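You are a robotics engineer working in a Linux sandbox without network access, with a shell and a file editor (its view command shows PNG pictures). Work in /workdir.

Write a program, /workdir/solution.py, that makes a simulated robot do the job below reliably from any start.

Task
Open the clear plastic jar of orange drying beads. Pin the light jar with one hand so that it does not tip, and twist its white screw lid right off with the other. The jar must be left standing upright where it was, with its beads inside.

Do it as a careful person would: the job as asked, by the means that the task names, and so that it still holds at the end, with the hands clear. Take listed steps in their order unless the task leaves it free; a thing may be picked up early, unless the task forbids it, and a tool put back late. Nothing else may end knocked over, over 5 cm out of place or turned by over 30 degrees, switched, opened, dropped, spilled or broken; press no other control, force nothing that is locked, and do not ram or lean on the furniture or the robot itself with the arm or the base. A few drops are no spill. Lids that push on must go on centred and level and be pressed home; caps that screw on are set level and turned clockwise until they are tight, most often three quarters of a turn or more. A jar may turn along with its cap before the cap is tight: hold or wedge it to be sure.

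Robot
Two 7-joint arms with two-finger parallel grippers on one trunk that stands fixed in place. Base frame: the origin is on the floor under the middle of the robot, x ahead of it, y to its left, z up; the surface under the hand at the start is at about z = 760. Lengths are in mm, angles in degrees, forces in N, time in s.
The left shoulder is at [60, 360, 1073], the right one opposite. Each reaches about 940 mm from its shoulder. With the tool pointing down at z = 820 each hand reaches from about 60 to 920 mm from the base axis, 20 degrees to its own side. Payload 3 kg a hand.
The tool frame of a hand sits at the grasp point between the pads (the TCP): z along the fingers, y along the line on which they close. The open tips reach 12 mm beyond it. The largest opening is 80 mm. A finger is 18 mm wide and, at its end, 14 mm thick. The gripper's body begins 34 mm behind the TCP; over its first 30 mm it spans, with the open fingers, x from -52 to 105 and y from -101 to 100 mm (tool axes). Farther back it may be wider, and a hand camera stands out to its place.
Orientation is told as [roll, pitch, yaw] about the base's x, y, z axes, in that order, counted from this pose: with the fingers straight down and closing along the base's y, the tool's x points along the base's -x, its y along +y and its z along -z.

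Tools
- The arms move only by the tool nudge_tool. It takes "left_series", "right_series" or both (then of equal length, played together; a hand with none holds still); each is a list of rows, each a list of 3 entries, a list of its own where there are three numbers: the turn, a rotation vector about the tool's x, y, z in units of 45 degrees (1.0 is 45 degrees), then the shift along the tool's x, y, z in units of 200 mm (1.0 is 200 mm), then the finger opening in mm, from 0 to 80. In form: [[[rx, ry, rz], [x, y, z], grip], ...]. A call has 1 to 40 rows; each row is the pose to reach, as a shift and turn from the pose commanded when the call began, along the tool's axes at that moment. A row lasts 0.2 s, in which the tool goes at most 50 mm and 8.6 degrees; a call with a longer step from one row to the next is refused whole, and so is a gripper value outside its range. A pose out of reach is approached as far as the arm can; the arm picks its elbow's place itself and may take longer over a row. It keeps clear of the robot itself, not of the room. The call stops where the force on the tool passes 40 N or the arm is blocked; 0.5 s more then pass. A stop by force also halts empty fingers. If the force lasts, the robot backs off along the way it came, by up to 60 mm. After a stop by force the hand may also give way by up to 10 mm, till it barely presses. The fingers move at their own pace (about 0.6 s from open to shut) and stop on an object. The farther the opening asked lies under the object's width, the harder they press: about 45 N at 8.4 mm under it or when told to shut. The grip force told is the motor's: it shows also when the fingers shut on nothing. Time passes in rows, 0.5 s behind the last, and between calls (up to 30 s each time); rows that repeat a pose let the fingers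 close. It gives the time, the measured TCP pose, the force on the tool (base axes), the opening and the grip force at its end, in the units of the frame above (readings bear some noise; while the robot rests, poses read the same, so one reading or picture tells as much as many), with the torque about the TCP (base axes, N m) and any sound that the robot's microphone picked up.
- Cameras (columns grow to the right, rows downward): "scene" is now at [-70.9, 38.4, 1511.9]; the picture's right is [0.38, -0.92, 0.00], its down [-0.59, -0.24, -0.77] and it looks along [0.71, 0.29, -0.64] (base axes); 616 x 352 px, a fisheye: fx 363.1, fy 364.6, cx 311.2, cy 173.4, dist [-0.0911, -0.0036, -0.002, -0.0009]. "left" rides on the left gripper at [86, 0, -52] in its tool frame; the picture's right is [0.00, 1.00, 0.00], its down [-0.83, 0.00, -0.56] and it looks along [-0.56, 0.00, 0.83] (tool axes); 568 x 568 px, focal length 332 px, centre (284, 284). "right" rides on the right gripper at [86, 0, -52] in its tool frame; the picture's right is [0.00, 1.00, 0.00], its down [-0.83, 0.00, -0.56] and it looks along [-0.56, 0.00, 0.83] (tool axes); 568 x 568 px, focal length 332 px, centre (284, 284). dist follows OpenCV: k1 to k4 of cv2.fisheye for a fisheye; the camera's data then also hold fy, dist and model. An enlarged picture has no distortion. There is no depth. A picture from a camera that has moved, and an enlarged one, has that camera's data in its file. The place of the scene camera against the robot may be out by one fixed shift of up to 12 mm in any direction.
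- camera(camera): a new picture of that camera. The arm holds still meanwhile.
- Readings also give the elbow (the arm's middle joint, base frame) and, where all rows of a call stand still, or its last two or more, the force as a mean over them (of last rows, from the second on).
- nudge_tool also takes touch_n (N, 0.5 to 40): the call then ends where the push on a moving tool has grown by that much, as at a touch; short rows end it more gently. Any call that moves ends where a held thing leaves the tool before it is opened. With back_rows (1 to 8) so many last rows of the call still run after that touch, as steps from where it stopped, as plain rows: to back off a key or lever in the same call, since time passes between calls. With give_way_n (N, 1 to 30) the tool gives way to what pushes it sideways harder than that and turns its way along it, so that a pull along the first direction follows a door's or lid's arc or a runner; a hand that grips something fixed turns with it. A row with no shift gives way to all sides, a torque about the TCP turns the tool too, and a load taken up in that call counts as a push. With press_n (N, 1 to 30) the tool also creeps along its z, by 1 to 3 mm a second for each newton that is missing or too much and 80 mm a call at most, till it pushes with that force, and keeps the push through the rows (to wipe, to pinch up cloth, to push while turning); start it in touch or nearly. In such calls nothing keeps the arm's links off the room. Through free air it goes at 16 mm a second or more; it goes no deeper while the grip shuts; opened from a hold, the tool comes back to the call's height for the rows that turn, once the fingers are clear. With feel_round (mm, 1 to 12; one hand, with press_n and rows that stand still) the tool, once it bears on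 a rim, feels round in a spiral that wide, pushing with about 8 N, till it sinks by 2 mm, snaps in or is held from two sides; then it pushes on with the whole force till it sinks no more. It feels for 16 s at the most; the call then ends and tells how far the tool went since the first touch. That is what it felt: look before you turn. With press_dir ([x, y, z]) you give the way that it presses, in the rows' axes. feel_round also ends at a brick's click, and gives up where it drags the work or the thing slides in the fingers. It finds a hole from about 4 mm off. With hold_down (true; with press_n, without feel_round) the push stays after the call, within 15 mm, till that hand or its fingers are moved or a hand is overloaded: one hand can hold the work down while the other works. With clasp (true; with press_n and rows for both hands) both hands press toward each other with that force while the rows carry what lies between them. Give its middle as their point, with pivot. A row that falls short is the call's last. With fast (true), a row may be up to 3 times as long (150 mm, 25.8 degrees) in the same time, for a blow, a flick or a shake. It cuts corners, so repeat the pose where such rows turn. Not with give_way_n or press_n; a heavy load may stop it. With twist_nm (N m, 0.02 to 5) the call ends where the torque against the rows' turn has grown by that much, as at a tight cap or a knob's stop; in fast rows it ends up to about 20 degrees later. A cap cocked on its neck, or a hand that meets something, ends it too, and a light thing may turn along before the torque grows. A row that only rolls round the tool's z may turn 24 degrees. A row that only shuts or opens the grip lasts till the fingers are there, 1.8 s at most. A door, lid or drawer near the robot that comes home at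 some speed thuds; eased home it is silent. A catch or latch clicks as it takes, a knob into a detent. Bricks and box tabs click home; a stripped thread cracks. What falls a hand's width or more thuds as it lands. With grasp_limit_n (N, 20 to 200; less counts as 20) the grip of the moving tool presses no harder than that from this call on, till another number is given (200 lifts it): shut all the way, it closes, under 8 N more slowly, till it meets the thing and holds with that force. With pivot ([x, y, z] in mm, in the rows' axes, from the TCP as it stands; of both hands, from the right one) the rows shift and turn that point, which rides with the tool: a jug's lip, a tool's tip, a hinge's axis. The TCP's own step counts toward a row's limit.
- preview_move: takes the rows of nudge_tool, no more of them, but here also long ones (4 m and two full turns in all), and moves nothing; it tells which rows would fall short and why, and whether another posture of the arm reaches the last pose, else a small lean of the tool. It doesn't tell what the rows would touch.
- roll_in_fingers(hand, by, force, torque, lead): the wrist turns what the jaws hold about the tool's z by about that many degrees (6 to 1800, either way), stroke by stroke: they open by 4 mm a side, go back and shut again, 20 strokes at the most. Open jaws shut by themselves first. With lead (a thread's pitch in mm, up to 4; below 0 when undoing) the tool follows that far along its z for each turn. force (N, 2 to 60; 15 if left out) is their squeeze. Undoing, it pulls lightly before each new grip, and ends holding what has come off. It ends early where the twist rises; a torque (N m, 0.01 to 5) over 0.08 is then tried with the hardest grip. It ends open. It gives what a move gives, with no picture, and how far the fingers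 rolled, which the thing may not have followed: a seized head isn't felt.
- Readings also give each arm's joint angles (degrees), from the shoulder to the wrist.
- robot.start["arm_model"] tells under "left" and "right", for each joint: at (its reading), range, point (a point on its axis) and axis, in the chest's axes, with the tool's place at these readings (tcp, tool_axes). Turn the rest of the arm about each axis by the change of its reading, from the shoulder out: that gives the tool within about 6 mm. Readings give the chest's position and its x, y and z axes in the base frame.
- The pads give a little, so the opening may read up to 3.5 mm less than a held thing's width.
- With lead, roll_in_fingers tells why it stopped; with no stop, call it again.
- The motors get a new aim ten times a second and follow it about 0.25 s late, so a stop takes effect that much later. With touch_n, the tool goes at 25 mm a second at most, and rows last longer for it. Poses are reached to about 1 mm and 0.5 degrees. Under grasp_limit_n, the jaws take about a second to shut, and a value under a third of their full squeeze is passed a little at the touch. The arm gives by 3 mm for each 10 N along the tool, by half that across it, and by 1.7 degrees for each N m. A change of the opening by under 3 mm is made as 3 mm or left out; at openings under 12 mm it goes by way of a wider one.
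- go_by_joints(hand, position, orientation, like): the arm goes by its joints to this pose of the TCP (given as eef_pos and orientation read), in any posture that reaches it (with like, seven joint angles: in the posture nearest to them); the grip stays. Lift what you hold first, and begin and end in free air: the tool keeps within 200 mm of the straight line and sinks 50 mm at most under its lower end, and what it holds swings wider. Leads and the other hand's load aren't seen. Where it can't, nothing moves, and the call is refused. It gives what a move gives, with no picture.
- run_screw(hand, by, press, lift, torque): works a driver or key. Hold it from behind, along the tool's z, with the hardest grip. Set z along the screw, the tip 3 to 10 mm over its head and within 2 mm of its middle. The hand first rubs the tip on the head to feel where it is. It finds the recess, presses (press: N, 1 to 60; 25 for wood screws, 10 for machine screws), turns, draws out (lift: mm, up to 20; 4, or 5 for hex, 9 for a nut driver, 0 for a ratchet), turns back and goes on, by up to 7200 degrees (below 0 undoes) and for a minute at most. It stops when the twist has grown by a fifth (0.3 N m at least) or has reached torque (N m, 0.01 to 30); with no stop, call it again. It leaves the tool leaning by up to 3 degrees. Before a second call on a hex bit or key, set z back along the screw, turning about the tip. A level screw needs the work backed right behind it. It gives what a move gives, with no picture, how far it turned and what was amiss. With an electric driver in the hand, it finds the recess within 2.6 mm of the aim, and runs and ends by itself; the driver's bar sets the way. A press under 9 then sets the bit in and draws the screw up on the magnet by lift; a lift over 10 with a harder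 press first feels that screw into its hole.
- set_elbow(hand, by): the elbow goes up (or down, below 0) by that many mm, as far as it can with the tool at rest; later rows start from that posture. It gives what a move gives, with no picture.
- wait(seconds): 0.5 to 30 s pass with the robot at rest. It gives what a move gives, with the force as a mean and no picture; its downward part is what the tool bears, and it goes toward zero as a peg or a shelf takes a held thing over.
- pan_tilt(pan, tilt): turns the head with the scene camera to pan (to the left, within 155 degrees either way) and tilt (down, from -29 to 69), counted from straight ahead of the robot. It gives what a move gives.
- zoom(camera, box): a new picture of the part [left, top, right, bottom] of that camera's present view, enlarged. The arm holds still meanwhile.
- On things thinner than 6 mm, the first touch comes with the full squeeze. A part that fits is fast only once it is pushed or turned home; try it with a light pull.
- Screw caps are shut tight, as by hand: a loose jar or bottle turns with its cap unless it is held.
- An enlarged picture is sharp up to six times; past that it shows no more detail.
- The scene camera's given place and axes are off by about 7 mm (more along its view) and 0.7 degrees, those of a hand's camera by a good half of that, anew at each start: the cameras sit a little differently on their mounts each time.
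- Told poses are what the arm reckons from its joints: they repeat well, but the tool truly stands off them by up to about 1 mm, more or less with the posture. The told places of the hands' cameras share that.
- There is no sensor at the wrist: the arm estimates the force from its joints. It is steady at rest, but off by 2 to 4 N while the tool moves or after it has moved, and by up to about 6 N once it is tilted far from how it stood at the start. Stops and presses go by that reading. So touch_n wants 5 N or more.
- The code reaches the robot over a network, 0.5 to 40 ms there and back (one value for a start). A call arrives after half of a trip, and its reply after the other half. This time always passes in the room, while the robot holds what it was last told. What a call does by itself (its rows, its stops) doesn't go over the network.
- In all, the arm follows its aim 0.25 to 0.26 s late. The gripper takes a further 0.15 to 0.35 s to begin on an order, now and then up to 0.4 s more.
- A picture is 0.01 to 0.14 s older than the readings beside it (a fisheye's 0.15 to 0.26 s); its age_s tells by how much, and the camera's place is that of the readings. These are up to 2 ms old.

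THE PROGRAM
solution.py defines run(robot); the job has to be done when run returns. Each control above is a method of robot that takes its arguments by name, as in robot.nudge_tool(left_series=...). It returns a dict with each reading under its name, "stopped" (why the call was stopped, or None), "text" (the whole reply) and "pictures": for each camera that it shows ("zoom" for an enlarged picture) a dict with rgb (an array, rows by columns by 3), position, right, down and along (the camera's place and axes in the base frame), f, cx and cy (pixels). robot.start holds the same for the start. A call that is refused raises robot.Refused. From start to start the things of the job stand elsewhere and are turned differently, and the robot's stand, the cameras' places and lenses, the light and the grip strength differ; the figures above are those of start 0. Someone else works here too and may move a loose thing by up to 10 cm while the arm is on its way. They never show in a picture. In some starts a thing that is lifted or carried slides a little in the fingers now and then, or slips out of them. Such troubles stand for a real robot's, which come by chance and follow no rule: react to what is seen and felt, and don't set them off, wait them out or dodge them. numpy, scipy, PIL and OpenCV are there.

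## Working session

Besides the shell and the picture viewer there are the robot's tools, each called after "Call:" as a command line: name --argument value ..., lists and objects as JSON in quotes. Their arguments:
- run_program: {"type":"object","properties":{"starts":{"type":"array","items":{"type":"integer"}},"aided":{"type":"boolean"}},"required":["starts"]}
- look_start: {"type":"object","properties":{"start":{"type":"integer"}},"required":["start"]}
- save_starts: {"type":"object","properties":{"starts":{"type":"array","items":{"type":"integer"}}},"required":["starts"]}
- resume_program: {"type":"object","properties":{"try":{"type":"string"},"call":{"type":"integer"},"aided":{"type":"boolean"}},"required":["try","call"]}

Start 0 reads:
time: 0.0
left_eef_pos: [559.2, 270.5, 1089.4]
left_orientation: [0.0, 0.0, 0.0]
left_ft_force: [0.0, 0.0, 0.0]
left_ft_torque: [0.0, 0.0, 0.0]
left_grip_width: 80.0
left_finger_force: 0.0
left_joint angles: [4.9, -7.7, 5.1, 124.7, 0.8, 63.0, 9.5]
left_elbow: [98.0, 349.0, 1397.0]
right_eef_pos: [610.3, -253.8, 1018.4]
right_orientation: [0.0, 0.0, 0.1]
right_ft_force: [0.0, 0.0, 0.0]
right_ft_torque: [0.0, 0.0, 0.0]
right_grip_width: 80.0
right_finger_force: 0.2
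right_joint angles: [6.3, 5.4, 4.8, 119.9, -0.6, 54.8, 11.3]
right_elbow: [169.9, -340.9, 1380.1]
chest position: [-0.1, -0.1, 1073.1]
chest axes: [[1.0, -0.0002, 0.0], [0.0002, 1.0, 0.0], [0.0, 0.0, 1.0]]
head pan, tilt: [22.4, 39.7]
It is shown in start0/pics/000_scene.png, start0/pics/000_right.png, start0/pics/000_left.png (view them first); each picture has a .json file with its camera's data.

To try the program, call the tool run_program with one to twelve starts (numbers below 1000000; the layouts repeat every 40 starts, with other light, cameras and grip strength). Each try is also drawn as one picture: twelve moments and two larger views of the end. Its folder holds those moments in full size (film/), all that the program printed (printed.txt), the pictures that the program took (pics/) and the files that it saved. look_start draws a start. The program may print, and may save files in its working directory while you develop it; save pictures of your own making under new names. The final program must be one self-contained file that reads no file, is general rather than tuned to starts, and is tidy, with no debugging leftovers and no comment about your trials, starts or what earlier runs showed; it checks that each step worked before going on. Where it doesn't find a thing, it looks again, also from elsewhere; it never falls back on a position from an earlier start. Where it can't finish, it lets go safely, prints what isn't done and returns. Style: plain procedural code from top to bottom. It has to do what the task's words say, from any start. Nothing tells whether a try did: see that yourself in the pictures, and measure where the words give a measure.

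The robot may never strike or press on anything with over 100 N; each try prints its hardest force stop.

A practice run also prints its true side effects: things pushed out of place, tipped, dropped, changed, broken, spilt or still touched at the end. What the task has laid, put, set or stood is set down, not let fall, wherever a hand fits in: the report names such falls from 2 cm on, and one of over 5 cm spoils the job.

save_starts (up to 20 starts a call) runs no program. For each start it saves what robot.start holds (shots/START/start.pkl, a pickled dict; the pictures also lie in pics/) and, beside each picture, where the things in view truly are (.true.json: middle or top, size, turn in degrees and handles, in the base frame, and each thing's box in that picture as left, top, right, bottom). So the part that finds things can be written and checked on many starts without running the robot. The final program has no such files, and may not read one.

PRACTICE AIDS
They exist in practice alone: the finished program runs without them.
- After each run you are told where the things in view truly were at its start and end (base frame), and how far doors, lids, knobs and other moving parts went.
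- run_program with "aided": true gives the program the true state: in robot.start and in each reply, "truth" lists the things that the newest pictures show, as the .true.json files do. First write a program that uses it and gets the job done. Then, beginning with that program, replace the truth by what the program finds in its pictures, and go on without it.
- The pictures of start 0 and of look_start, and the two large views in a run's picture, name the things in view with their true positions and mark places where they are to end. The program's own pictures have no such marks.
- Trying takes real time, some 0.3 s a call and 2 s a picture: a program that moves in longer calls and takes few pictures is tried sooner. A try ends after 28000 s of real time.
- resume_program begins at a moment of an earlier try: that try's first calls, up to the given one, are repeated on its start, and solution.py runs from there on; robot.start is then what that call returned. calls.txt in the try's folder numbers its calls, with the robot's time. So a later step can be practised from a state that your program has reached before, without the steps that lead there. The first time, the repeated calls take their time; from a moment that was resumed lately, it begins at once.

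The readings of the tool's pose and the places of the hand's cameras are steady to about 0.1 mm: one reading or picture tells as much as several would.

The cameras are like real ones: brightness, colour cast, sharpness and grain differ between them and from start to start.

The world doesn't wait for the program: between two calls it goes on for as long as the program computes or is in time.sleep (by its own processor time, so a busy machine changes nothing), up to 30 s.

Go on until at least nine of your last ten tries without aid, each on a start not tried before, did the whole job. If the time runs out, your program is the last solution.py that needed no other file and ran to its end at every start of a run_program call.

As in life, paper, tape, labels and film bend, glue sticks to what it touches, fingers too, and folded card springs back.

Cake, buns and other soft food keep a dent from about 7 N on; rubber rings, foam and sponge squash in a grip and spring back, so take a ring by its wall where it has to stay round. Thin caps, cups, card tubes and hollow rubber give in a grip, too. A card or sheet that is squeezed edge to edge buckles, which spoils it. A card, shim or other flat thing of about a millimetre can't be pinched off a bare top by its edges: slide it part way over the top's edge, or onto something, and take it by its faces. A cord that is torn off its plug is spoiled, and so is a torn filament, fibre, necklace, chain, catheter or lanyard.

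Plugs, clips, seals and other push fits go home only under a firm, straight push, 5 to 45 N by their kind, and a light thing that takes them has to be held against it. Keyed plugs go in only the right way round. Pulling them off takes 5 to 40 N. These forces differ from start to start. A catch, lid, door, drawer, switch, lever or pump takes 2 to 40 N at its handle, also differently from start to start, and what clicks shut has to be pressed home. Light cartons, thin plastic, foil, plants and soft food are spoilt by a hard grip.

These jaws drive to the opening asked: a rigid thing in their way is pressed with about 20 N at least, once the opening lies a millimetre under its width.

```bash
cd /workdir; ls -laR . | head -50; for f in start0/pics/*.json; do echo $f; cat $f; echo; done; nproc; python3 -c "import cv2, numpy, scipy; print(cv2.__version__, numpy.__version__, scipy.__version__)"
```

```text
.:
total 16
drwxr-xr-x  4 agent agent 4096 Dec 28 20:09 .
drwxr-xr-x 22 root  root  4096 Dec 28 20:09 ..
drwxr-xr-x  2 agent agent 4096 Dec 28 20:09 pics
drwxr-xr-x  3 agent agent 4096 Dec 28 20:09 start0

./pics:
total 8
drwxr-xr-x 2 agent agent 4096 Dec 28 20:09 .
drwxr-xr-x 4 agent agent 4096 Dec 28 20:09 ..

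./start0:
total 12
drwxr-xr-x 3 agent agent 4096 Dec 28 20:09 .
drwxr-xr-x 4 agent agent 4096 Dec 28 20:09 ..
drwxr-xr-x 2 agent agent 4096 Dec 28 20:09 pics

./start0/pics:
total 1260
drwxr-xr-x 2 agent agent   4096 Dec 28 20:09 .
drwxr-xr-x 3 agent agent   4096 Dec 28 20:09 ..
-rw-r--r-- 1 agent agent    190 Jan  1  1970 000_left.json
-rw-r--r-- 1 agent agent 471446 Jan  1  1970 000_left.png
-rw-r--r-- 1 agent agent    195 Jan  1  1970 000_right.json
-rw-r--r-- 1 agent agent 490737 Jan  1  1970 000_right.png
-rw-r--r-- 1 agent agent    273 Jan  1  1970 000_scene.json
-rw-r--r-- 1 agent agent 301611 Jan  1  1970 000_scene.png
start0/pics/000_left.json
{"position": [473.2, 270.3, 1141.9], "right": [0.002, 1.0, -0.0012], "down": [0.827, -0.001, 0.5622], "along": [0.5622, -0.0021, -0.827], "f": 332.2, "cx": 284.0, "cy": 284.0, "age_s": 0.05}
start0/pics/000_right.json
{"position": [522.8, -253.1, 1070.8], "right": [0.0003, 1.0, -0.0013], "down": [0.8272, 0.0005, 0.5619], "along": [0.5619, -0.0013, -0.8272], "f": 332.2, "cx": 284.0, "cy": 284.0, "age_s": 0.032}
start0/pics/000_scene.json
{"position": [-70.9, 38.4, 1511.9], "right": [0.3804, -0.9248, 0.0], "down": [-0.5904, -0.2429, -0.7697], "along": [0.7119, 0.2928, -0.6384], "f": 363.1, "cx": 311.2, "cy": 173.4, "fy": 364.6, "dist": [-0.0911, -0.0036, -0.002, -0.0009], "model": "fisheye", "age_s": 0.191}
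2
4.12.0 2.3.5 1.16.1
```

View /workdir/start0/pics/000_scene.png

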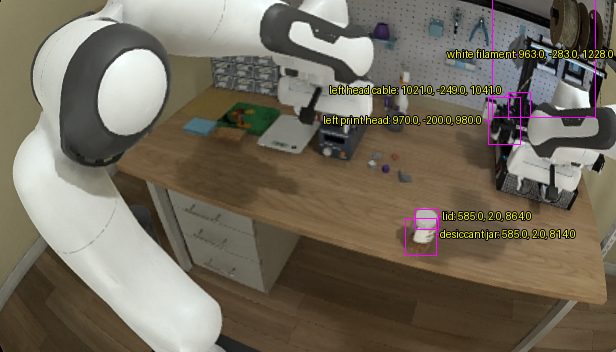

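View /workdir/start0/pics/000_right.png

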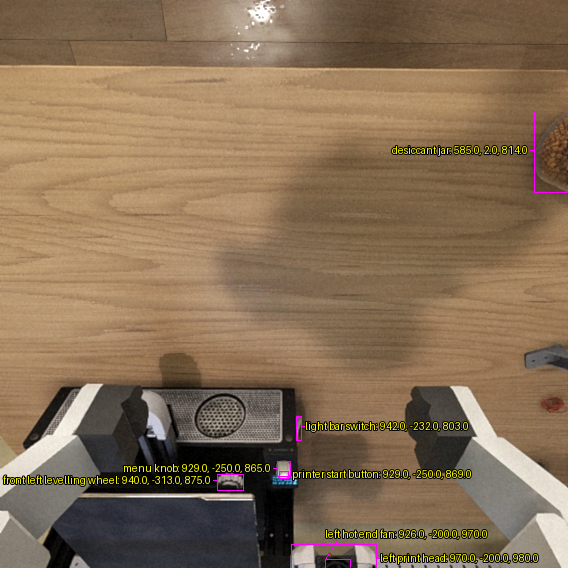

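View /workdir/start0/pics/000_left.png

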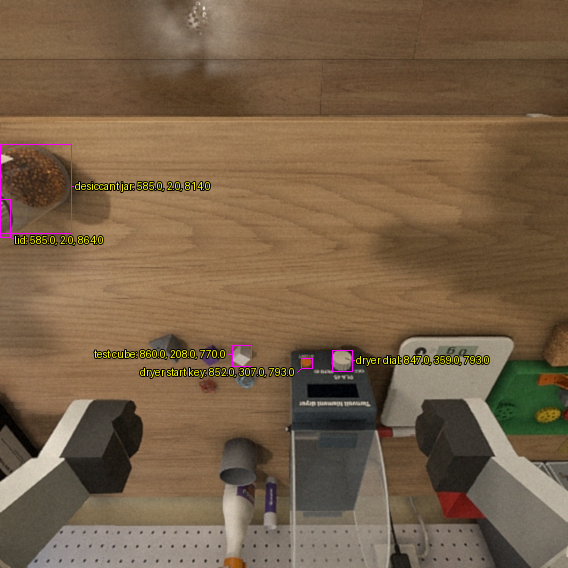

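Call:
save_starts --starts '[0,1,2,3,4,5,6,7,8,9,10,11,12,13,14,15,16,17,18,19]'

```text
shots/0: start.pkl, pics/000_scene.true.json, pics/000_right.true.json, pics/000_left.true.json
shots/1: start.pkl, pics/000_scene.true.json, pics/000_right.true.json, pics/000_left.true.json
shots/2: start.pkl, pics/000_scene.true.json, pics/000_right.true.json, pics/000_left.true.json
shots/3: start.pkl, pics/000_scene.true.json, pics/000_right.true.json, pics/000_left.true.json
shots/4: start.pkl, pics/000_scene.true.json, pics/000_right.true.json, pics/000_left.true.json
shots/5: start.pkl, pics/000_scene.true.json, pics/000_right.true.json, pics/000_left.true.json
shots/6: start.pkl, pics/000_scene.true.json, pics/000_right.true.json, pics/000_left.true.json
shots/7: start.pkl, pics/000_scene.true.json, pics/000_right.true.json, pics/000_left.true.json
shots/8: start.pkl, pics/000_scene.true.json, pics/000_right.true.json, pics/000_left.true.json
shots/9: start.pkl, pics/000_scene.true.json, pics/000_right.true.json, pics/000_left.true.json
shots/10: start.pkl, pics/000_scene.true.json, pics/000_right.true.json, pics/000_left.true.json
shots/11: start.pkl, pics/000_scene.true.json, pics/000_right.true.json, pics/000_left.true.json
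shots/12: start.pkl, pics/000_scene.true.json, pics/000_right.true.json, pics/000_left.true.json
shots/13: start.pkl, pics/000_scene.true.json, pics/000_right.true.json, pics/000_left.true.json
shots/14: start.pkl, pics/000_scene.true.json, pics/000_right.true.json, pics/000_left.true.json
shots/15: start.pkl, pics/000_scene.true.json, pics/000_right.true.json, pics/000_left.true.json
shots/16: start.pkl, pics/000_scene.true.json, pics/000_right.true.json, pics/000_left.true.json
shots/17: start.pkl, pics/000_scene.true.json, pics/000_right.true.json, pics/000_left.true.json
shots/18: start.pkl, pics/000_scene.true.json, pics/000_right.true.json, pics/000_left.true.json
shots/19: start.pkl, pics/000_scene.true.json, pics/000_right.true.json, pics/000_left.true.json
```

Call:
look_start --start 1

```text
time: 0.0
left_eef_pos: [486.7, 207.1, 1077.0]
left_orientation: [0.0, 0.0, 0.0]
left_ft_force: [0.0, 0.0, 0.0]
left_ft_torque: [0.0, 0.0, 0.0]
left_grip_width: 80.0
left_finger_force: 0.1
left_joint angles: [10.8, -16.6, 8.4, 135.7, 2.8, 60.9, 17.5]
left_elbow: [45.9, 350.1, 1399.1]
right_eef_pos: [581.5, -347.1, 1046.2]
right_orientation: [0.0, 0.0, 0.1]
right_ft_force: [0.0, 0.0, 0.0]
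right_ft_torque: [0.0, 0.0, 0.0]
right_grip_width: 80.0
right_finger_force: 0.1
right_joint angles: [1.9, -2.8, -0.4, 125.8, 0.0, 57.1, 1.4]
right_elbow: [127.0, -358.0, 1392.9]
chest position: [-0.0, -0.0, 1073.1]
chest axes: [[1.0, -0.0002, 0.0], [0.0002, 1.0, 0.0], [0.0, 0.0, 1.0]]
head pan, tilt: [-25.5, 28.1]
pictures: runs/002_start1/pics/000_scene.png, runs/002_start1/pics/000_right.png, runs/002_start1/pics/000_left.png
```

```bash
cd /workdir; ls shots/0 shots/0/pics; cat shots/0/pics/000_scene.true.json; echo; cat shots/0/pics/000_left.true.json; echo; python3 -c "
import pickle
d=pickle.load(open('shots/0/start.pkl','rb'))
for k,v in d.items():
    if k=='pictures':
        for c,p in v.items(): print(c,{kk:(vv if kk!='rgb' else vv.shape) for kk,vv in p.items()})
    else: print(k,v)
"
```

```text
shots/0:
pics
start.pkl

shots/0/pics:
000_left.json
000_left.png
000_left.true.json
000_right.json
000_right.png
000_right.true.json
000_scene.json
000_scene.png
000_scene.true.json
{"time_s": 0.0, "things": [{"name": "desiccant jar", "centre": [585.0, 2.0, 814.0], "size": [68.0, 68.0, 108.0], "yaw": -20.0, "tilt": 0, "foot_top_z": [760.0, 868.0], "box": [405, 218, 436, 255]}, {"name": "lid", "centre": [585.0, 2.0, 864.0], "size": [58.0, 57.0, 15.0], "yaw": -20.0, "tilt": 0, "foot_top_z": [856.0, 871.0], "box": [415, 209, 438, 229]}, {"name": "left hot end fan", "centre": [926.0, -200.0, 970.0], "moves": "turns", "axis": [1.0, 0.0, 0.0], "pivot": [926.0, -200.0, 970.0], "now": 0.0, "shut_open": [0.0, 360.0]}, {"name": "printer start button", "centre": [929.0, -250.0, 869.0], "handles": [[929.0, -250.0, 874.0]], "moves": "slides", "axis": [0.0, 0.0, -1.0], "now": -0.0, "shut_open": [0.0, 2.0]}, {"name": "menu knob", "centre": [929.0, -250.0, 865.0], "handles": [[929.0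, -250.0, 866.0]], "moves": "turns", "axis": [0.0, 0.0, -1.0], "pivot": [929.0, -250.0, 860.0], "now": 0.0, "shut_open": [0.0, 280.0]}, {"name": "front left levelling wheel", "centre": [940.0, -313.0, 875.0], "handles": [[940.0, -313.0, 875.0]], "moves": "turns", "axis": [0.0, 0.0, 1.0], "pivot": [940.0, -313.0, 875.0], "now": 0.0, "shut_open": [-1080.0, 1080.0]}, {"name": "left print head", "centre": [970.0, -200.0, 980.0], "handles": [[939.0, -200.0, 1023.0]], "moves": "slides", "axis": [0.0, -1.0, 0.0], "now": 0.0, "shut_open": [0.0, 290.0], "box": [488, 97, 520, 144]}, {"name": "light bar switch", "centre": [942.0, -232.0, 803.0], "handles": [[942.0, -229.0, 803.0]], "moves": "turns", "axis": [1.0, 0.0, 0.0], "pivot": [942.0, -234.0, 802.0], "now": 13.0, "shut_open": [-13.0, 13.0]}, {"name": "white filament", "centre": [963.0, -283.0, 1228.0], "corners": [[975.0, -201.0, 1044.0], [975.0, -201.0, 1044.0], [960.0, -363.0, 1384.0], [969.0, -369.0, 1408.0]], "top_z": 1408.0, "box": [492, -9, 595, 117]}, {"name": "left head cable", "centre": [1021.0, -249.0, 1041.0], "corners": [[1047.0, -214.0, 1057.0], [994.0, -200.0, 1061.0], [997.0, -285.0, 1025.0], [1038.0, -313.0, 1011.0]], "top_z": 1069.0, "box": [508, 92, 530, 117]}, {"name": "dryer start key", "centre": [852.0, 307.0, 793.0], "handles": [[849.0, 307.0, 793.0]], "moves": "slides", "axis": [1.0, 0.0, 0.0], "now": -0.0, "shut_open": [0.0, 2.0]}, {"name": "dryer dial", "centre": [847.0, 359.0, 793.0], "handles": [[847.0, 359.0, 793.0]], "moves": "turns", "axis": [1.0, 0.0, 0.0], "pivot": [853.0, 359.0, 793.0], "now": 0.0, "shut_open": [0.0, 120.0]}, {"name": "test cube", "centre": [860.0, 208.0, 770.0], "size": [20.0, 20.0, 20.0], "yaw": -39.0, "tilt": 0, "foot_top_z": [760.0, 780.0]}]}
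{"time_s": 0.0, "things": [{"name": "desiccant jar", "centre": [585.0, 2.0, 814.0], "size": [68.0, 68.0, 108.0], "yaw": -20.0, "tilt": 0, "foot_top_z": [760.0, 868.0], "box": [0, 144, 71, 233]}, {"name": "lid", "centre": [585.0, 2.0, 864.0], "size": [58.0, 57.0, 15.0], "yaw": -20.0, "tilt": 0, "foot_top_z": [856.0, 871.0], "box": [0, 199, 10, 237]}, {"name": "left hot end fan", "centre": [926.0, -200.0, 970.0], "moves": "turns", "axis": [1.0, 0.0, 0.0], "pivot": [926.0, -200.0, 970.0], "now": 0.0, "shut_open": [0.0, 360.0]}, {"name": "printer start button", "centre": [929.0, -250.0, 869.0], "handles": [[929.0, -250.0, 874.0]], "moves": "slides", "axis": [0.0, 0.0, -1.0], "now": -0.0, "shut_open": [0.0, 2.0]}, {"name": "menu knob", "centre": [929.0, -250.0, 865.0], "handles": [[929.0, -250.0, 866.0]], "moves": "turns", "axis": [0.0, 0.0, -1.0], "pivot": [929.0, -250.0, 860.0], "now": 0.0, "shut_open": [0.0, 280.0]}, {"name": "front left levelling wheel", "centre": [940.0, -313.0, 875.0], "handles": [[940.0, -313.0, 875.0]], "moves": "turns", "axis": [0.0, 0.0, 1.0], "pivot": [940.0, -313.0, 875.0], "now": 0.0, "shut_open": [-1080.0, 1080.0]}, {"name": "left print head", "centre": [970.0, -200.0, 980.0], "handles": [[939.0, -200.0, 1023.0]], "moves": "slides", "axis": [0.0, -1.0, 0.0], "now": 0.0, "shut_open": [0.0, 290.0]}, {"name": "light bar switch", "centre": [942.0, -232.0, 803.0], "handles": [[942.0, -229.0, 803.0]], "moves": "turns", "axis": [1.0, 0.0, 0.0], "pivot": [942.0, -234.0, 802.0], "now": 13.0, "shut_open": [-13.0, 13.0]}, {"name": "white filament", "centre": [963.0, -283.0, 1228.0], "corners": [[975.0, -201.0, 1044.0], [975.0, -201.0, 1044.0], [960.0, -363.0, 1384.0], [969.0, -369.0, 1408.0]], "top_z": 1408.0}, {"name": "left head cable", "centre": [1021.0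, -249.0, 1041.0], "corners": [[1047.0, -214.0, 1057.0], [994.0, -200.0, 1061.0], [997.0, -285.0, 1025.0], [1038.0, -313.0, 1011.0]], "top_z": 1069.0}, {"name": "dryer start key", "centre": [852.0, 307.0, 793.0], "handles": [[849.0, 307.0, 793.0]], "moves": "slides", "axis": [1.0, 0.0, 0.0], "now": -0.0, "shut_open": [0.0, 2.0], "box": [301, 358, 312, 368]}, {"name": "dryer dial", "centre": [847.0, 359.0, 793.0], "handles": [[847.0, 359.0, 793.0]], "moves": "turns", "axis": [1.0, 0.0, 0.0], "pivot": [853.0, 359.0, 793.0], "now": 0.0, "shut_open": [0.0, 120.0], "box": [332, 350, 352, 371]}, {"name": "test cube", "centre": [860.0, 208.0, 770.0], "size": [20.0, 20.0, 20.0], "yaw": -39.0, "tilt": 0, "foot_top_z": [760.0, 780.0], "box": [232, 345, 251, 366]}]}
stopped None
text time: 0.0
left_eef_pos: [559.2, 270.5, 1089.4]
left_orientation: [0.0, 0.0, 0.0]
left_ft_force: [0.0, 0.0, 0.0]
left_ft_torque: [0.0, 0.0, 0.0]
left_grip_width: 80.0
left_finger_force: 0.0
left_joint angles: [4.9, -7.7, 5.1, 124.7, 0.8, 63.0, 9.5]
left_elbow: [98.0, 349.0, 1397.0]
right_eef_pos: [610.3, -253.8, 1018.4]
right_orientation: [0.0, 0.0, 0.1]
right_ft_force: [0.0, 0.0, 0.0]
right_ft_torque: [0.0, 0.0, 0.0]
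right_grip_width: 80.0
right_finger_force: 0.2
right_joint angles: [6.3, 5.4, 4.8, 119.9, -0.6, 54.8, 11.3]
right_elbow: [169.9, -340.9, 1380.1]
chest position: [-0.1, -0.1, 1073.1]
chest axes: [[1.0, -0.0002, 0.0], [0.0002, 1.0, 0.0], [0.0, 0.0, 1.0]]
head pan, tilt: [22.4, 39.7]
time 0.0
left_eef_pos [559.2, 270.5, 1089.4]
left_orientation [0.0, 0.0, 0.0]
left_ft_force [0.0, 0.0, 0.0]
left_ft_torque [0.0, 0.0, 0.0]
left_grip_width 80.0
left_finger_force 0.0
left_joint angles [4.9, -7.7, 5.1, 124.7, 0.8, 63.0, 9.5]
left_elbow [98.0, 349.0, 1397.0]
right_eef_pos [610.3, -253.8, 1018.4]
right_orientation [0.0, 0.0, 0.1]
right_ft_force [0.0, 0.0, 0.0]
right_ft_torque [0.0, 0.0, 0.0]
right_grip_width 80.0
right_finger_force 0.2
right_joint angles [6.3, 5.4, 4.8, 119.9, -0.6, 54.8, 11.3]
right_elbow [169.9, -340.9, 1380.1]
chest position [-0.1, -0.1, 1073.1]
chest axes [[1.0, -0.0002, 0.0], [0.0002, 1.0, 0.0], [0.0, 0.0, 1.0]]
head pan, tilt [22.4, 39.7]
scene {'position': array([ -70.9,   38.4, 1511.9]), 'right': array([ 0.3804, -0.9248,  0.    ]), 'down': array([-0.5904, -0.2429, -0.7697]), 'along': array([ 0.7119,  0.2928, -0.6384]), 'f': 363.1, 'cx': 311.2, 'cy': 173.4, 'fy': 364.6, 'dist': array([-0.0911, -0.0036, -0.002 , -0.0009]), 'model': 'fisheye', 'age_s': 0.191, 'rgb': (352, 616, 3)}
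right {'position': array([ 522.8, -253.1, 1070.8]), 'right': array([ 3.0e-04,  1.0e+00, -1.3e-03]), 'down': array([8.272e-01, 5.000e-04, 5.619e-01]), 'along': array([ 0.5619, -0.0013, -0.8272]), 'f': 332.2, 'cx': 284.0, 'cy': 284.0, 'age_s': 0.032, 'rgb': (568, 568, 3)}
left {'position': array([ 473.2,  270.3, 1141.9]), 'right': array([ 0.002 ,  1.    , -0.0012]), 'down': array([ 0.827 , -0.001 ,  0.5622]), 'along': array([ 0.5622, -0.0021, -0.827 ]), 'f': 332.2, 'cx': 284.0, 'cy': 284.0, 'age_s': 0.05, 'rgb': (568, 568, 3)}
arm_model {'left': {'at': [4.85, -7.72, 5.09, 124.68, 0.79, 62.99, 9.51], 'range': [[-164.0, 164.0], [-99.0, 99.0], [-164.0, 164.0], [6.0, 174.0], [-164.0, 164.0], [-33.0, 179.0], [-209.0, 119.0]], 'point': [[60.0, 360.0, 0.0], [60.0, 360.0, 0.0], [17.7, 363.6, 313.1], [98.2, 349.4, 324.2], [472.4, 285.4, 223.4], [472.4, 285.4, 223.4], [559.2, 270.8, 116.5]], 'axis': [[0.0, 0.0, -1.0], [0.0846, 0.9964, 0.0], [0.1339, -0.0114, -0.9909], [0.1718, 0.9851, 0.0119], [-0.8788, 0.1478, 0.4538], [0.1657, 0.9862, -0.0003], [-0.0003, 0.0004, 1.0]], 'slides': [False, False, False, False, False, False, False], 'tcp': [559.2, 270.7, 16.5], 'tool_axes': [[-1.0, 0.0005, -0.0003], [0.0005, 1.0, -0.0004], [0.0003, -0.0004, -1.0]]}, 'right': {'at': [6.27, 5.39, 4.77, 119.9, -0.59, 54.76, 11.29], 'range': [[-164.0, 164.0], [-99.0, 99.0], [-164.0, 164.0], [6.0, 174.0], [-164.0, 164.0], [-33.0, 179.0], [-209.0, 119.0]], 'point': [[60.0, -360.0, 0.0], [60.0, -360.0, 0.0], [89.5, -356.8, 314.6], [170.1, -341.0, 306.9], [524.4, -270.8, 152.5], [524.4, -270.8, 152.5], [610.6, -253.5, 45.4]], 'axis': [[0.0, 0.0, 1.0], [-0.1092, 0.994, 0.0], [0.0934, 0.0103, 0.9956], [-0.1911, 0.9815, 0.0078], [0.8005, 0.1605, -0.5775], [-0.1969, 0.9804, -0.0006], [-0.0004, -0.0006, -1.0]], 'slides':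 [False, False, False, False, False, False, False], 'tcp': [610.6, -253.6, -54.6], 'tool_axes': [[-1.0, -0.0012, 0.0004], [-0.0012, 1.0, -0.0006], [-0.0004, -0.0006, -1.0]]}}
```

Call:
save_starts --starts '[20,21,22,23,24,25,26,27,28,29,30,31,32,33,34,35,36,37,38,39]'

```text
shots/20: start.pkl, pics/000_scene.true.json, pics/000_right.true.json, pics/000_left.true.json
shots/21: start.pkl, pics/000_scene.true.json, pics/000_right.true.json, pics/000_left.true.json
shots/22: start.pkl, pics/000_scene.true.json, pics/000_right.true.json, pics/000_left.true.json
shots/23: start.pkl, pics/000_scene.true.json, pics/000_right.true.json, pics/000_left.true.json
shots/24: start.pkl, pics/000_scene.true.json, pics/000_right.true.json, pics/000_left.true.json
shots/25: start.pkl, pics/000_scene.true.json, pics/000_right.true.json, pics/000_left.true.json
shots/26: start.pkl, pics/000_scene.true.json, pics/000_right.true.json, pics/000_left.true.json
shots/27: start.pkl, pics/000_scene.true.json, pics/000_right.true.json, pics/000_left.true.json
shots/28: start.pkl, pics/000_scene.true.json, pics/000_right.true.json, pics/000_left.true.json
shots/29: start.pkl, pics/000_scene.true.json, pics/000_right.true.json, pics/000_left.true.json
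shots/30: start.pkl, pics/000_scene.true.json, pics/000_right.true.json, pics/000_left.true.json
shots/31: start.pkl, pics/000_scene.true.json, pics/000_right.true.json, pics/000_left.true.json
shots/32: start.pkl, pics/000_scene.true.json, pics/000_right.true.json, pics/000_left.true.json
shots/33: start.pkl, pics/000_scene.true.json, pics/000_right.true.json, pics/000_left.true.json
shots/34: start.pkl, pics/000_scene.true.json, pics/000_right.true.json, pics/000_left.true.json
shots/35: start.pkl, pics/000_scene.true.json, pics/000_right.true.json, pics/000_left.true.json
shots/36: start.pkl, pics/000_scene.true.json, pics/000_right.true.json, pics/000_left.true.json
shots/37: start.pkl, pics/000_scene.true.json, pics/000_right.true.json, pics/000_left.true.json
shots/38: start.pkl, pics/000_scene.true.json, pics/000_right.true.json, pics/000_left.true.json
shots/39: start.pkl, pics/000_scene.true.json, pics/000_right.true.json, pics/000_left.true.json
```

```bash
cd /workdir; cat > /tmp/summ.py <<'E'
import pickle, json, numpy as np, cv2
ims=[]
for s in range(40):
    d=pickle.load(open(f'shots/{s}/start.pkl','rb'))
    T={}
    for c in ['scene','left','right']:
        for t in json.load(open(f'shots/{s}/pics/000_{c}.true.json'))['things']:
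            T[t['name']]=t
    j=T.get('desiccant jar');l=T.get('lid')
    print(s, j and (j['centre'],j['size'],j['yaw'],j['foot_top_z']), l and (l['size'],l['foot_top_z']), d['left_eef_pos'], d['right_eef_pos'], d['head pan, tilt'], d['chest position'])
    ims.append(d['pictures']['scene']['rgb'])
for k in range(4):
    sub=ims[k*10:k*10+10]+[np.zeros_like(ims[0])]*2
    m=np.vstack([np.hstack(sub[i*3:i*3+3]) for i in range(4)])
    cv2.imwrite(f'/tmp/m{k}.png',m[...,::-1])
E
python3 /tmp/summ.py
```

```text
0 ([585.0, 2.0, 814.0], [68.0, 68.0, 108.0], -20.0, [760.0, 868.0]) ([58.0, 57.0, 15.0], [856.0, 871.0]) [559.2, 270.5, 1089.4] [610.3, -253.8, 1018.4] [22.4, 39.7] [-0.1, -0.1, 1073.1]
1 ([810.0, -58.0, 814.0], [68.0, 68.0, 108.0], -40.0, [760.0, 868.0]) ([58.0, 57.0, 15.0], [856.0, 871.0]) [486.7, 207.1, 1077.0] [581.5, -347.1, 1046.2] [-25.5, 28.1] [-0.0, -0.0, 1073.1]
2 ([680.0, 49.0, 814.0], [68.0, 68.0, 108.0], -54.0, [760.0, 868.0]) ([58.0, 57.0, 15.0], [856.0, 871.0]) [494.9, 254.9, 1015.7] [660.7, -196.4, 1107.8] [26.2, 44.8] [0.0, 0.0, 1072.9]
3 ([616.0, 15.0, 814.0], [68.0, 68.0, 108.0], 104.0, [760.0, 868.0]) ([58.0, 57.0, 15.0], [856.0, 871.0]) [487.9, 218.7, 1041.0] [609.5, -249.7, 1054.6] [33.4, 54.1] [0.2, -0.0, 1073.1]
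4 ([651.0, 38.0, 814.0], [68.0, 68.0, 108.0], 156.0, [760.0, 868.0]) ([58.0, 57.0, 15.0], [856.0, 871.0]) [643.0, 272.3, 1058.2] [610.0, -163.8, 1087.1] [-4.7, 56.6] [-0.1, -0.1, 1073.0]
5 ([654.0, 177.0, 814.0], [68.0, 68.0, 108.0], 34.0, [760.0, 868.0]) ([58.0, 57.0, 15.0], [856.0, 871.0]) [515.8, 399.7, 999.0] [511.4, -55.5, 1001.7] [16.1, 36.4] [-0.2, -0.1, 1073.0]
6 ([800.0, 3.0, 814.0], [68.0, 68.0, 108.0], 56.0, [760.0, 868.0]) ([58.0, 57.0, 15.0], [856.0, 871.0]) [547.6, 279.8, 1010.0] [591.6, -225.3, 1054.2] [-9.8, 14.9] [0.1, 0.1, 1073.2]
7 ([603.0, -49.0, 814.0], [68.0, 68.0, 108.0], 70.0, [760.0, 868.0]) ([58.0, 57.0, 15.0], [856.0, 871.0]) [520.2, 209.1, 1039.8] [592.9, -320.8, 1009.8] [0.8, 57.9] [0.1, 0.0, 1072.9]
8 ([635.0, 16.0, 814.0], [68.0, 68.0, 108.0], 98.0, [760.0, 868.0]) ([58.0, 57.0, 15.0], [856.0, 871.0]) [610.6, 222.2, 1037.6] [537.6, -171.1, 1078.1] [-7.2, 42.1] [-0.1, 0.1, 1073.0]
9 ([801.0, -71.0, 814.0], [68.0, 68.0, 108.0], 85.0, [760.0, 868.0]) ([58.0, 57.0, 15.0], [856.0, 871.0]) [593.8, 129.0, 1047.1] [445.1, -274.6, 1062.5] [-24.5, 64.0] [-0.2, 0.2, 1072.9]
10 ([787.0, 188.0, 814.0], [68.0, 68.0, 108.0], -114.0, [760.0, 868.0]) ([58.0, 57.0, 15.0], [856.0, 871.0]) [553.4, 371.5, 1001.9] [482.8, -52.5, 1014.6] [-19.4, 49.0] [0.1, 0.2, 1072.9]
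11 ([749.0, 252.0, 814.0], [68.0, 68.0, 108.0], 166.0, [760.0, 868.0]) ([58.0, 57.0, 15.0], [856.0, 871.0]) [436.2, 384.3, 1051.0] [638.1, -20.3, 1008.1] [39.9, 67.7] [-0.0, 0.2, 1072.9]
12 ([780.0, -52.0, 814.0], [68.0, 68.0, 108.0], -117.0, [760.0, 868.0]) ([58.0, 57.0, 15.0], [856.0, 871.0]) [633.5, 283.5, 1008.0] [597.2, -348.9, 1069.5] [20.3, 26.7] [-0.1, -0.0, 1072.9]
13 ([698.0, -22.0, 814.0], [68.0, 68.0, 108.0], -164.0, [760.0, 868.0]) ([58.0, 57.0, 15.0], [856.0, 871.0]) [590.7, 202.9, 1052.3] [575.3, -245.4, 1043.4] [-30.4, 33.8] [0.0, 0.1, 1073.0]
14 ([665.0, 21.0, 814.0], [68.0, 68.0, 108.0], -100.0, [760.0, 868.0]) ([58.0, 57.0, 15.0], [856.0, 871.0]) [485.5, 189.7, 1008.9] [513.6, -255.9, 1100.7] [29.5, 45.3] [-0.1, 0.1, 1072.9]
15 ([700.0, 43.0, 814.0], [68.0, 68.0, 108.0], 139.0, [760.0, 868.0]) ([58.0, 57.0, 15.0], [856.0, 871.0]) [496.5, 286.5, 1108.4] [536.5, -181.1, 1005.6] [-23.1, 32.9] [-0.1, -0.2, 1073.0]
16 ([597.0, -162.0, 814.0], [68.0, 68.0, 108.0], 106.0, [760.0, 868.0]) ([58.0, 57.0, 15.0], [856.0, 871.0]) [682.2, 149.1, 1059.8] [437.8, -291.4, 1010.7] [-34.2, 49.7] [-0.1, 0.1, 1073.0]
17 ([741.0, -130.0, 814.0], [68.0, 68.0, 108.0], 102.0, [760.0, 868.0]) ([58.0, 57.0, 15.0], [856.0, 871.0]) [623.8, 127.7, 1021.9] [528.1, -353.1, 1017.7] [9.3, 23.4] [-0.0, 0.1, 1073.0]
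18 ([629.0, -18.0, 814.0], [68.0, 68.0, 108.0], 19.0, [760.0, 868.0]) ([58.0, 57.0, 15.0], [856.0, 871.0]) [611.9, 224.7, 1062.4] [520.2, -272.0, 1047.4] [13.0, 67.9] [-0.1, 0.1, 1072.9]
19 ([634.0, 88.0, 814.0], [68.0, 68.0, 108.0], 64.0, [760.0, 868.0]) ([58.0, 57.0, 15.0], [856.0, 871.0]) [554.9, 351.5, 1091.8] [506.1, -124.4, 1014.0] [-21.9, 66.2] [-0.1, 0.2, 1072.9]
20 ([712.0, 52.0, 814.0], [68.0, 68.0, 108.0], 80.0, [760.0, 868.0]) ([58.0, 57.0, 15.0], [856.0, 871.0]) [524.6, 326.5, 1028.3] [587.3, -174.7, 1104.0] [35.7, 42.1] [0.0, 0.1, 1072.8]
21 ([697.0, 185.0, 814.0], [68.0, 68.0, 108.0], 29.0, [760.0, 868.0]) ([58.0, 57.0, 15.0], [856.0, 871.0]) [419.8, 344.8, 1059.4] [604.7, -125.5, 1010.6] [1.8, 65.1] [-0.0, -0.0, 1073.0]
22 ([578.0, 21.0, 814.0], [68.0, 68.0, 108.0], 80.0, [760.0, 868.0]) ([58.0, 57.0, 15.0], [856.0, 871.0]) [595.5, 299.2, 1021.2] [635.9, -191.1, 1061.5] [34.8, 62.1] [0.1, -0.2, 1073.3]
23 ([618.0, -15.0, 814.0], [68.0, 68.0, 108.0], 84.0, [760.0, 868.0]) ([58.0, 57.0, 15.0], [856.0, 871.0]) [530.4, 236.4, 1032.9] [641.0, -275.8, 1043.9] [-3.4, 32.8] [0.0, 0.0, 1073.1]
24 ([744.0, -176.0, 814.0], [68.0, 68.0, 108.0], 48.0, [760.0, 868.0]) ([58.0, 57.0, 15.0], [856.0, 871.0]) [406.8, 59.0, 1102.3] [446.2, -302.0, 1034.1] [-22.1, 63.7] [0.0, 0.1, 1073.0]
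25 ([772.0, -196.0, 814.0], [68.0, 68.0, 108.0], -30.0, [760.0, 868.0]) ([58.0, 57.0, 15.0], [856.0, 871.0]) [408.7, 41.0, 1063.9] [475.4, -339.9, 1100.3] [-34.2, 39.3] [-0.1, -0.2, 1073.1]
26 ([770.0, 59.0, 814.0], [68.0, 68.0, 108.0], -110.0, [760.0, 868.0]) ([58.0, 57.0, 15.0], [856.0, 871.0]) [527.0, 276.9, 1089.6] [594.4, -180.0, 1017.5] [-2.4, 60.6] [0.1, 0.0, 1073.0]
27 ([659.0, -127.0, 814.0], [68.0, 68.0, 108.0], 166.0, [760.0, 868.0]) ([58.0, 57.0, 15.0], [856.0, 871.0]) [406.3, 60.1, 1059.0] [502.5, -411.2, 1030.1] [2.9, 20.0] [-0.1, 0.1, 1073.1]
28 ([709.0, -20.0, 814.0], [68.0, 68.0, 108.0], -160.0, [760.0, 868.0]) ([58.0, 57.0, 15.0], [856.0, 871.0]) [623.7, 229.7, 1082.7] [549.1, -239.7, 1024.4] [-1.6, 21.5] [0.1, -0.1, 1073.0]
29 ([631.0, 28.0, 814.0], [68.0, 68.0, 108.0], -175.0, [760.0, 868.0]) ([58.0, 57.0, 15.0], [856.0, 871.0]) [556.8, 327.0, 1032.6] [634.6, -277.7, 1082.7] [15.8, 24.0] [0.1, -0.1, 1072.9]
30 ([752.0, -101.0, 814.0], [68.0, 68.0, 108.0], 20.0, [760.0, 868.0]) ([58.0, 57.0, 15.0], [856.0, 871.0]) [572.8, 152.1, 1028.6] [439.9, -296.5, 1044.7] [23.1, 19.9] [-0.0, 0.1, 1073.0]
31 ([545.0, 85.0, 814.0], [68.0, 68.0, 108.0], -45.0, [760.0, 868.0]) ([58.0, 57.0, 15.0], [856.0, 871.0]) [539.2, 317.6, 1053.0] [498.3, -171.7, 1060.9] [-19.5, 63.9] [-0.0, 0.2, 1073.2]
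32 ([689.0, 119.0, 814.0], [68.0, 68.0, 108.0], -177.0, [760.0, 868.0]) ([58.0, 57.0, 15.0], [856.0, 871.0]) [411.5, 322.6, 1074.7] [479.1, -77.0, 999.5] [2.1, 44.6] [-0.0, -0.1, 1073.0]
33 ([696.0, 44.0, 814.0], [68.0, 68.0, 108.0], -162.0, [760.0, 868.0]) ([58.0, 57.0, 15.0], [856.0, 871.0]) [555.3, 215.8, 1002.9] [538.9, -224.3, 1018.4] [30.1, 35.3] [0.0, -0.1, 1073.1]
34 ([818.0, 152.0, 814.0], [68.0, 68.0, 108.0], -90.0, [760.0, 868.0]) ([58.0, 57.0, 15.0], [856.0, 871.0]) [561.7, 316.5, 1019.1] [481.5, -59.0, 1000.7] [19.8, 59.7] [0.3, -0.2, 1073.0]
35 ([661.0, 117.0, 814.0], [68.0, 68.0, 108.0], -69.0, [760.0, 868.0]) ([58.0, 57.0, 15.0], [856.0, 871.0]) [412.9, 324.7, 1080.4] [543.3, -114.1, 1060.2] [40.3, 43.2] [-0.1, -0.0, 1073.0]
36 ([768.0, -182.0, 814.0], [68.0, 68.0, 108.0], -166.0, [760.0, 868.0]) ([58.0, 57.0, 15.0], [856.0, 871.0]) [675.0, 120.3, 1011.7] [412.5, -317.5, 1021.3] [-5.5, 48.3] [0.1, 0.0, 1073.0]
37 ([661.0, 35.0, 814.0], [68.0, 68.0, 108.0], 137.0, [760.0, 868.0]) ([58.0, 57.0, 15.0], [856.0, 871.0]) [482.5, 287.3, 1075.0] [544.7, -222.3, 1085.5] [-22.4, 21.1] [0.0, -0.2, 1073.0]
38 ([632.0, -94.0, 814.0], [68.0, 68.0, 108.0], 157.0, [760.0, 868.0]) ([58.0, 57.0, 15.0], [856.0, 871.0]) [562.3, 187.8, 1074.9] [494.1, -271.5, 1087.0] [22.0, 56.0] [0.1, -0.1, 1073.1]
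39 ([578.0, -100.0, 814.0], [68.0, 68.0, 108.0], -114.0, [760.0, 868.0]) ([58.0, 57.0, 15.0], [856.0, 871.0]) [406.7, 54.3, 1074.9] [505.3, -271.3, 1031.4] [-24.8, 61.1] [0.0, 0.0, 1073.1]
```

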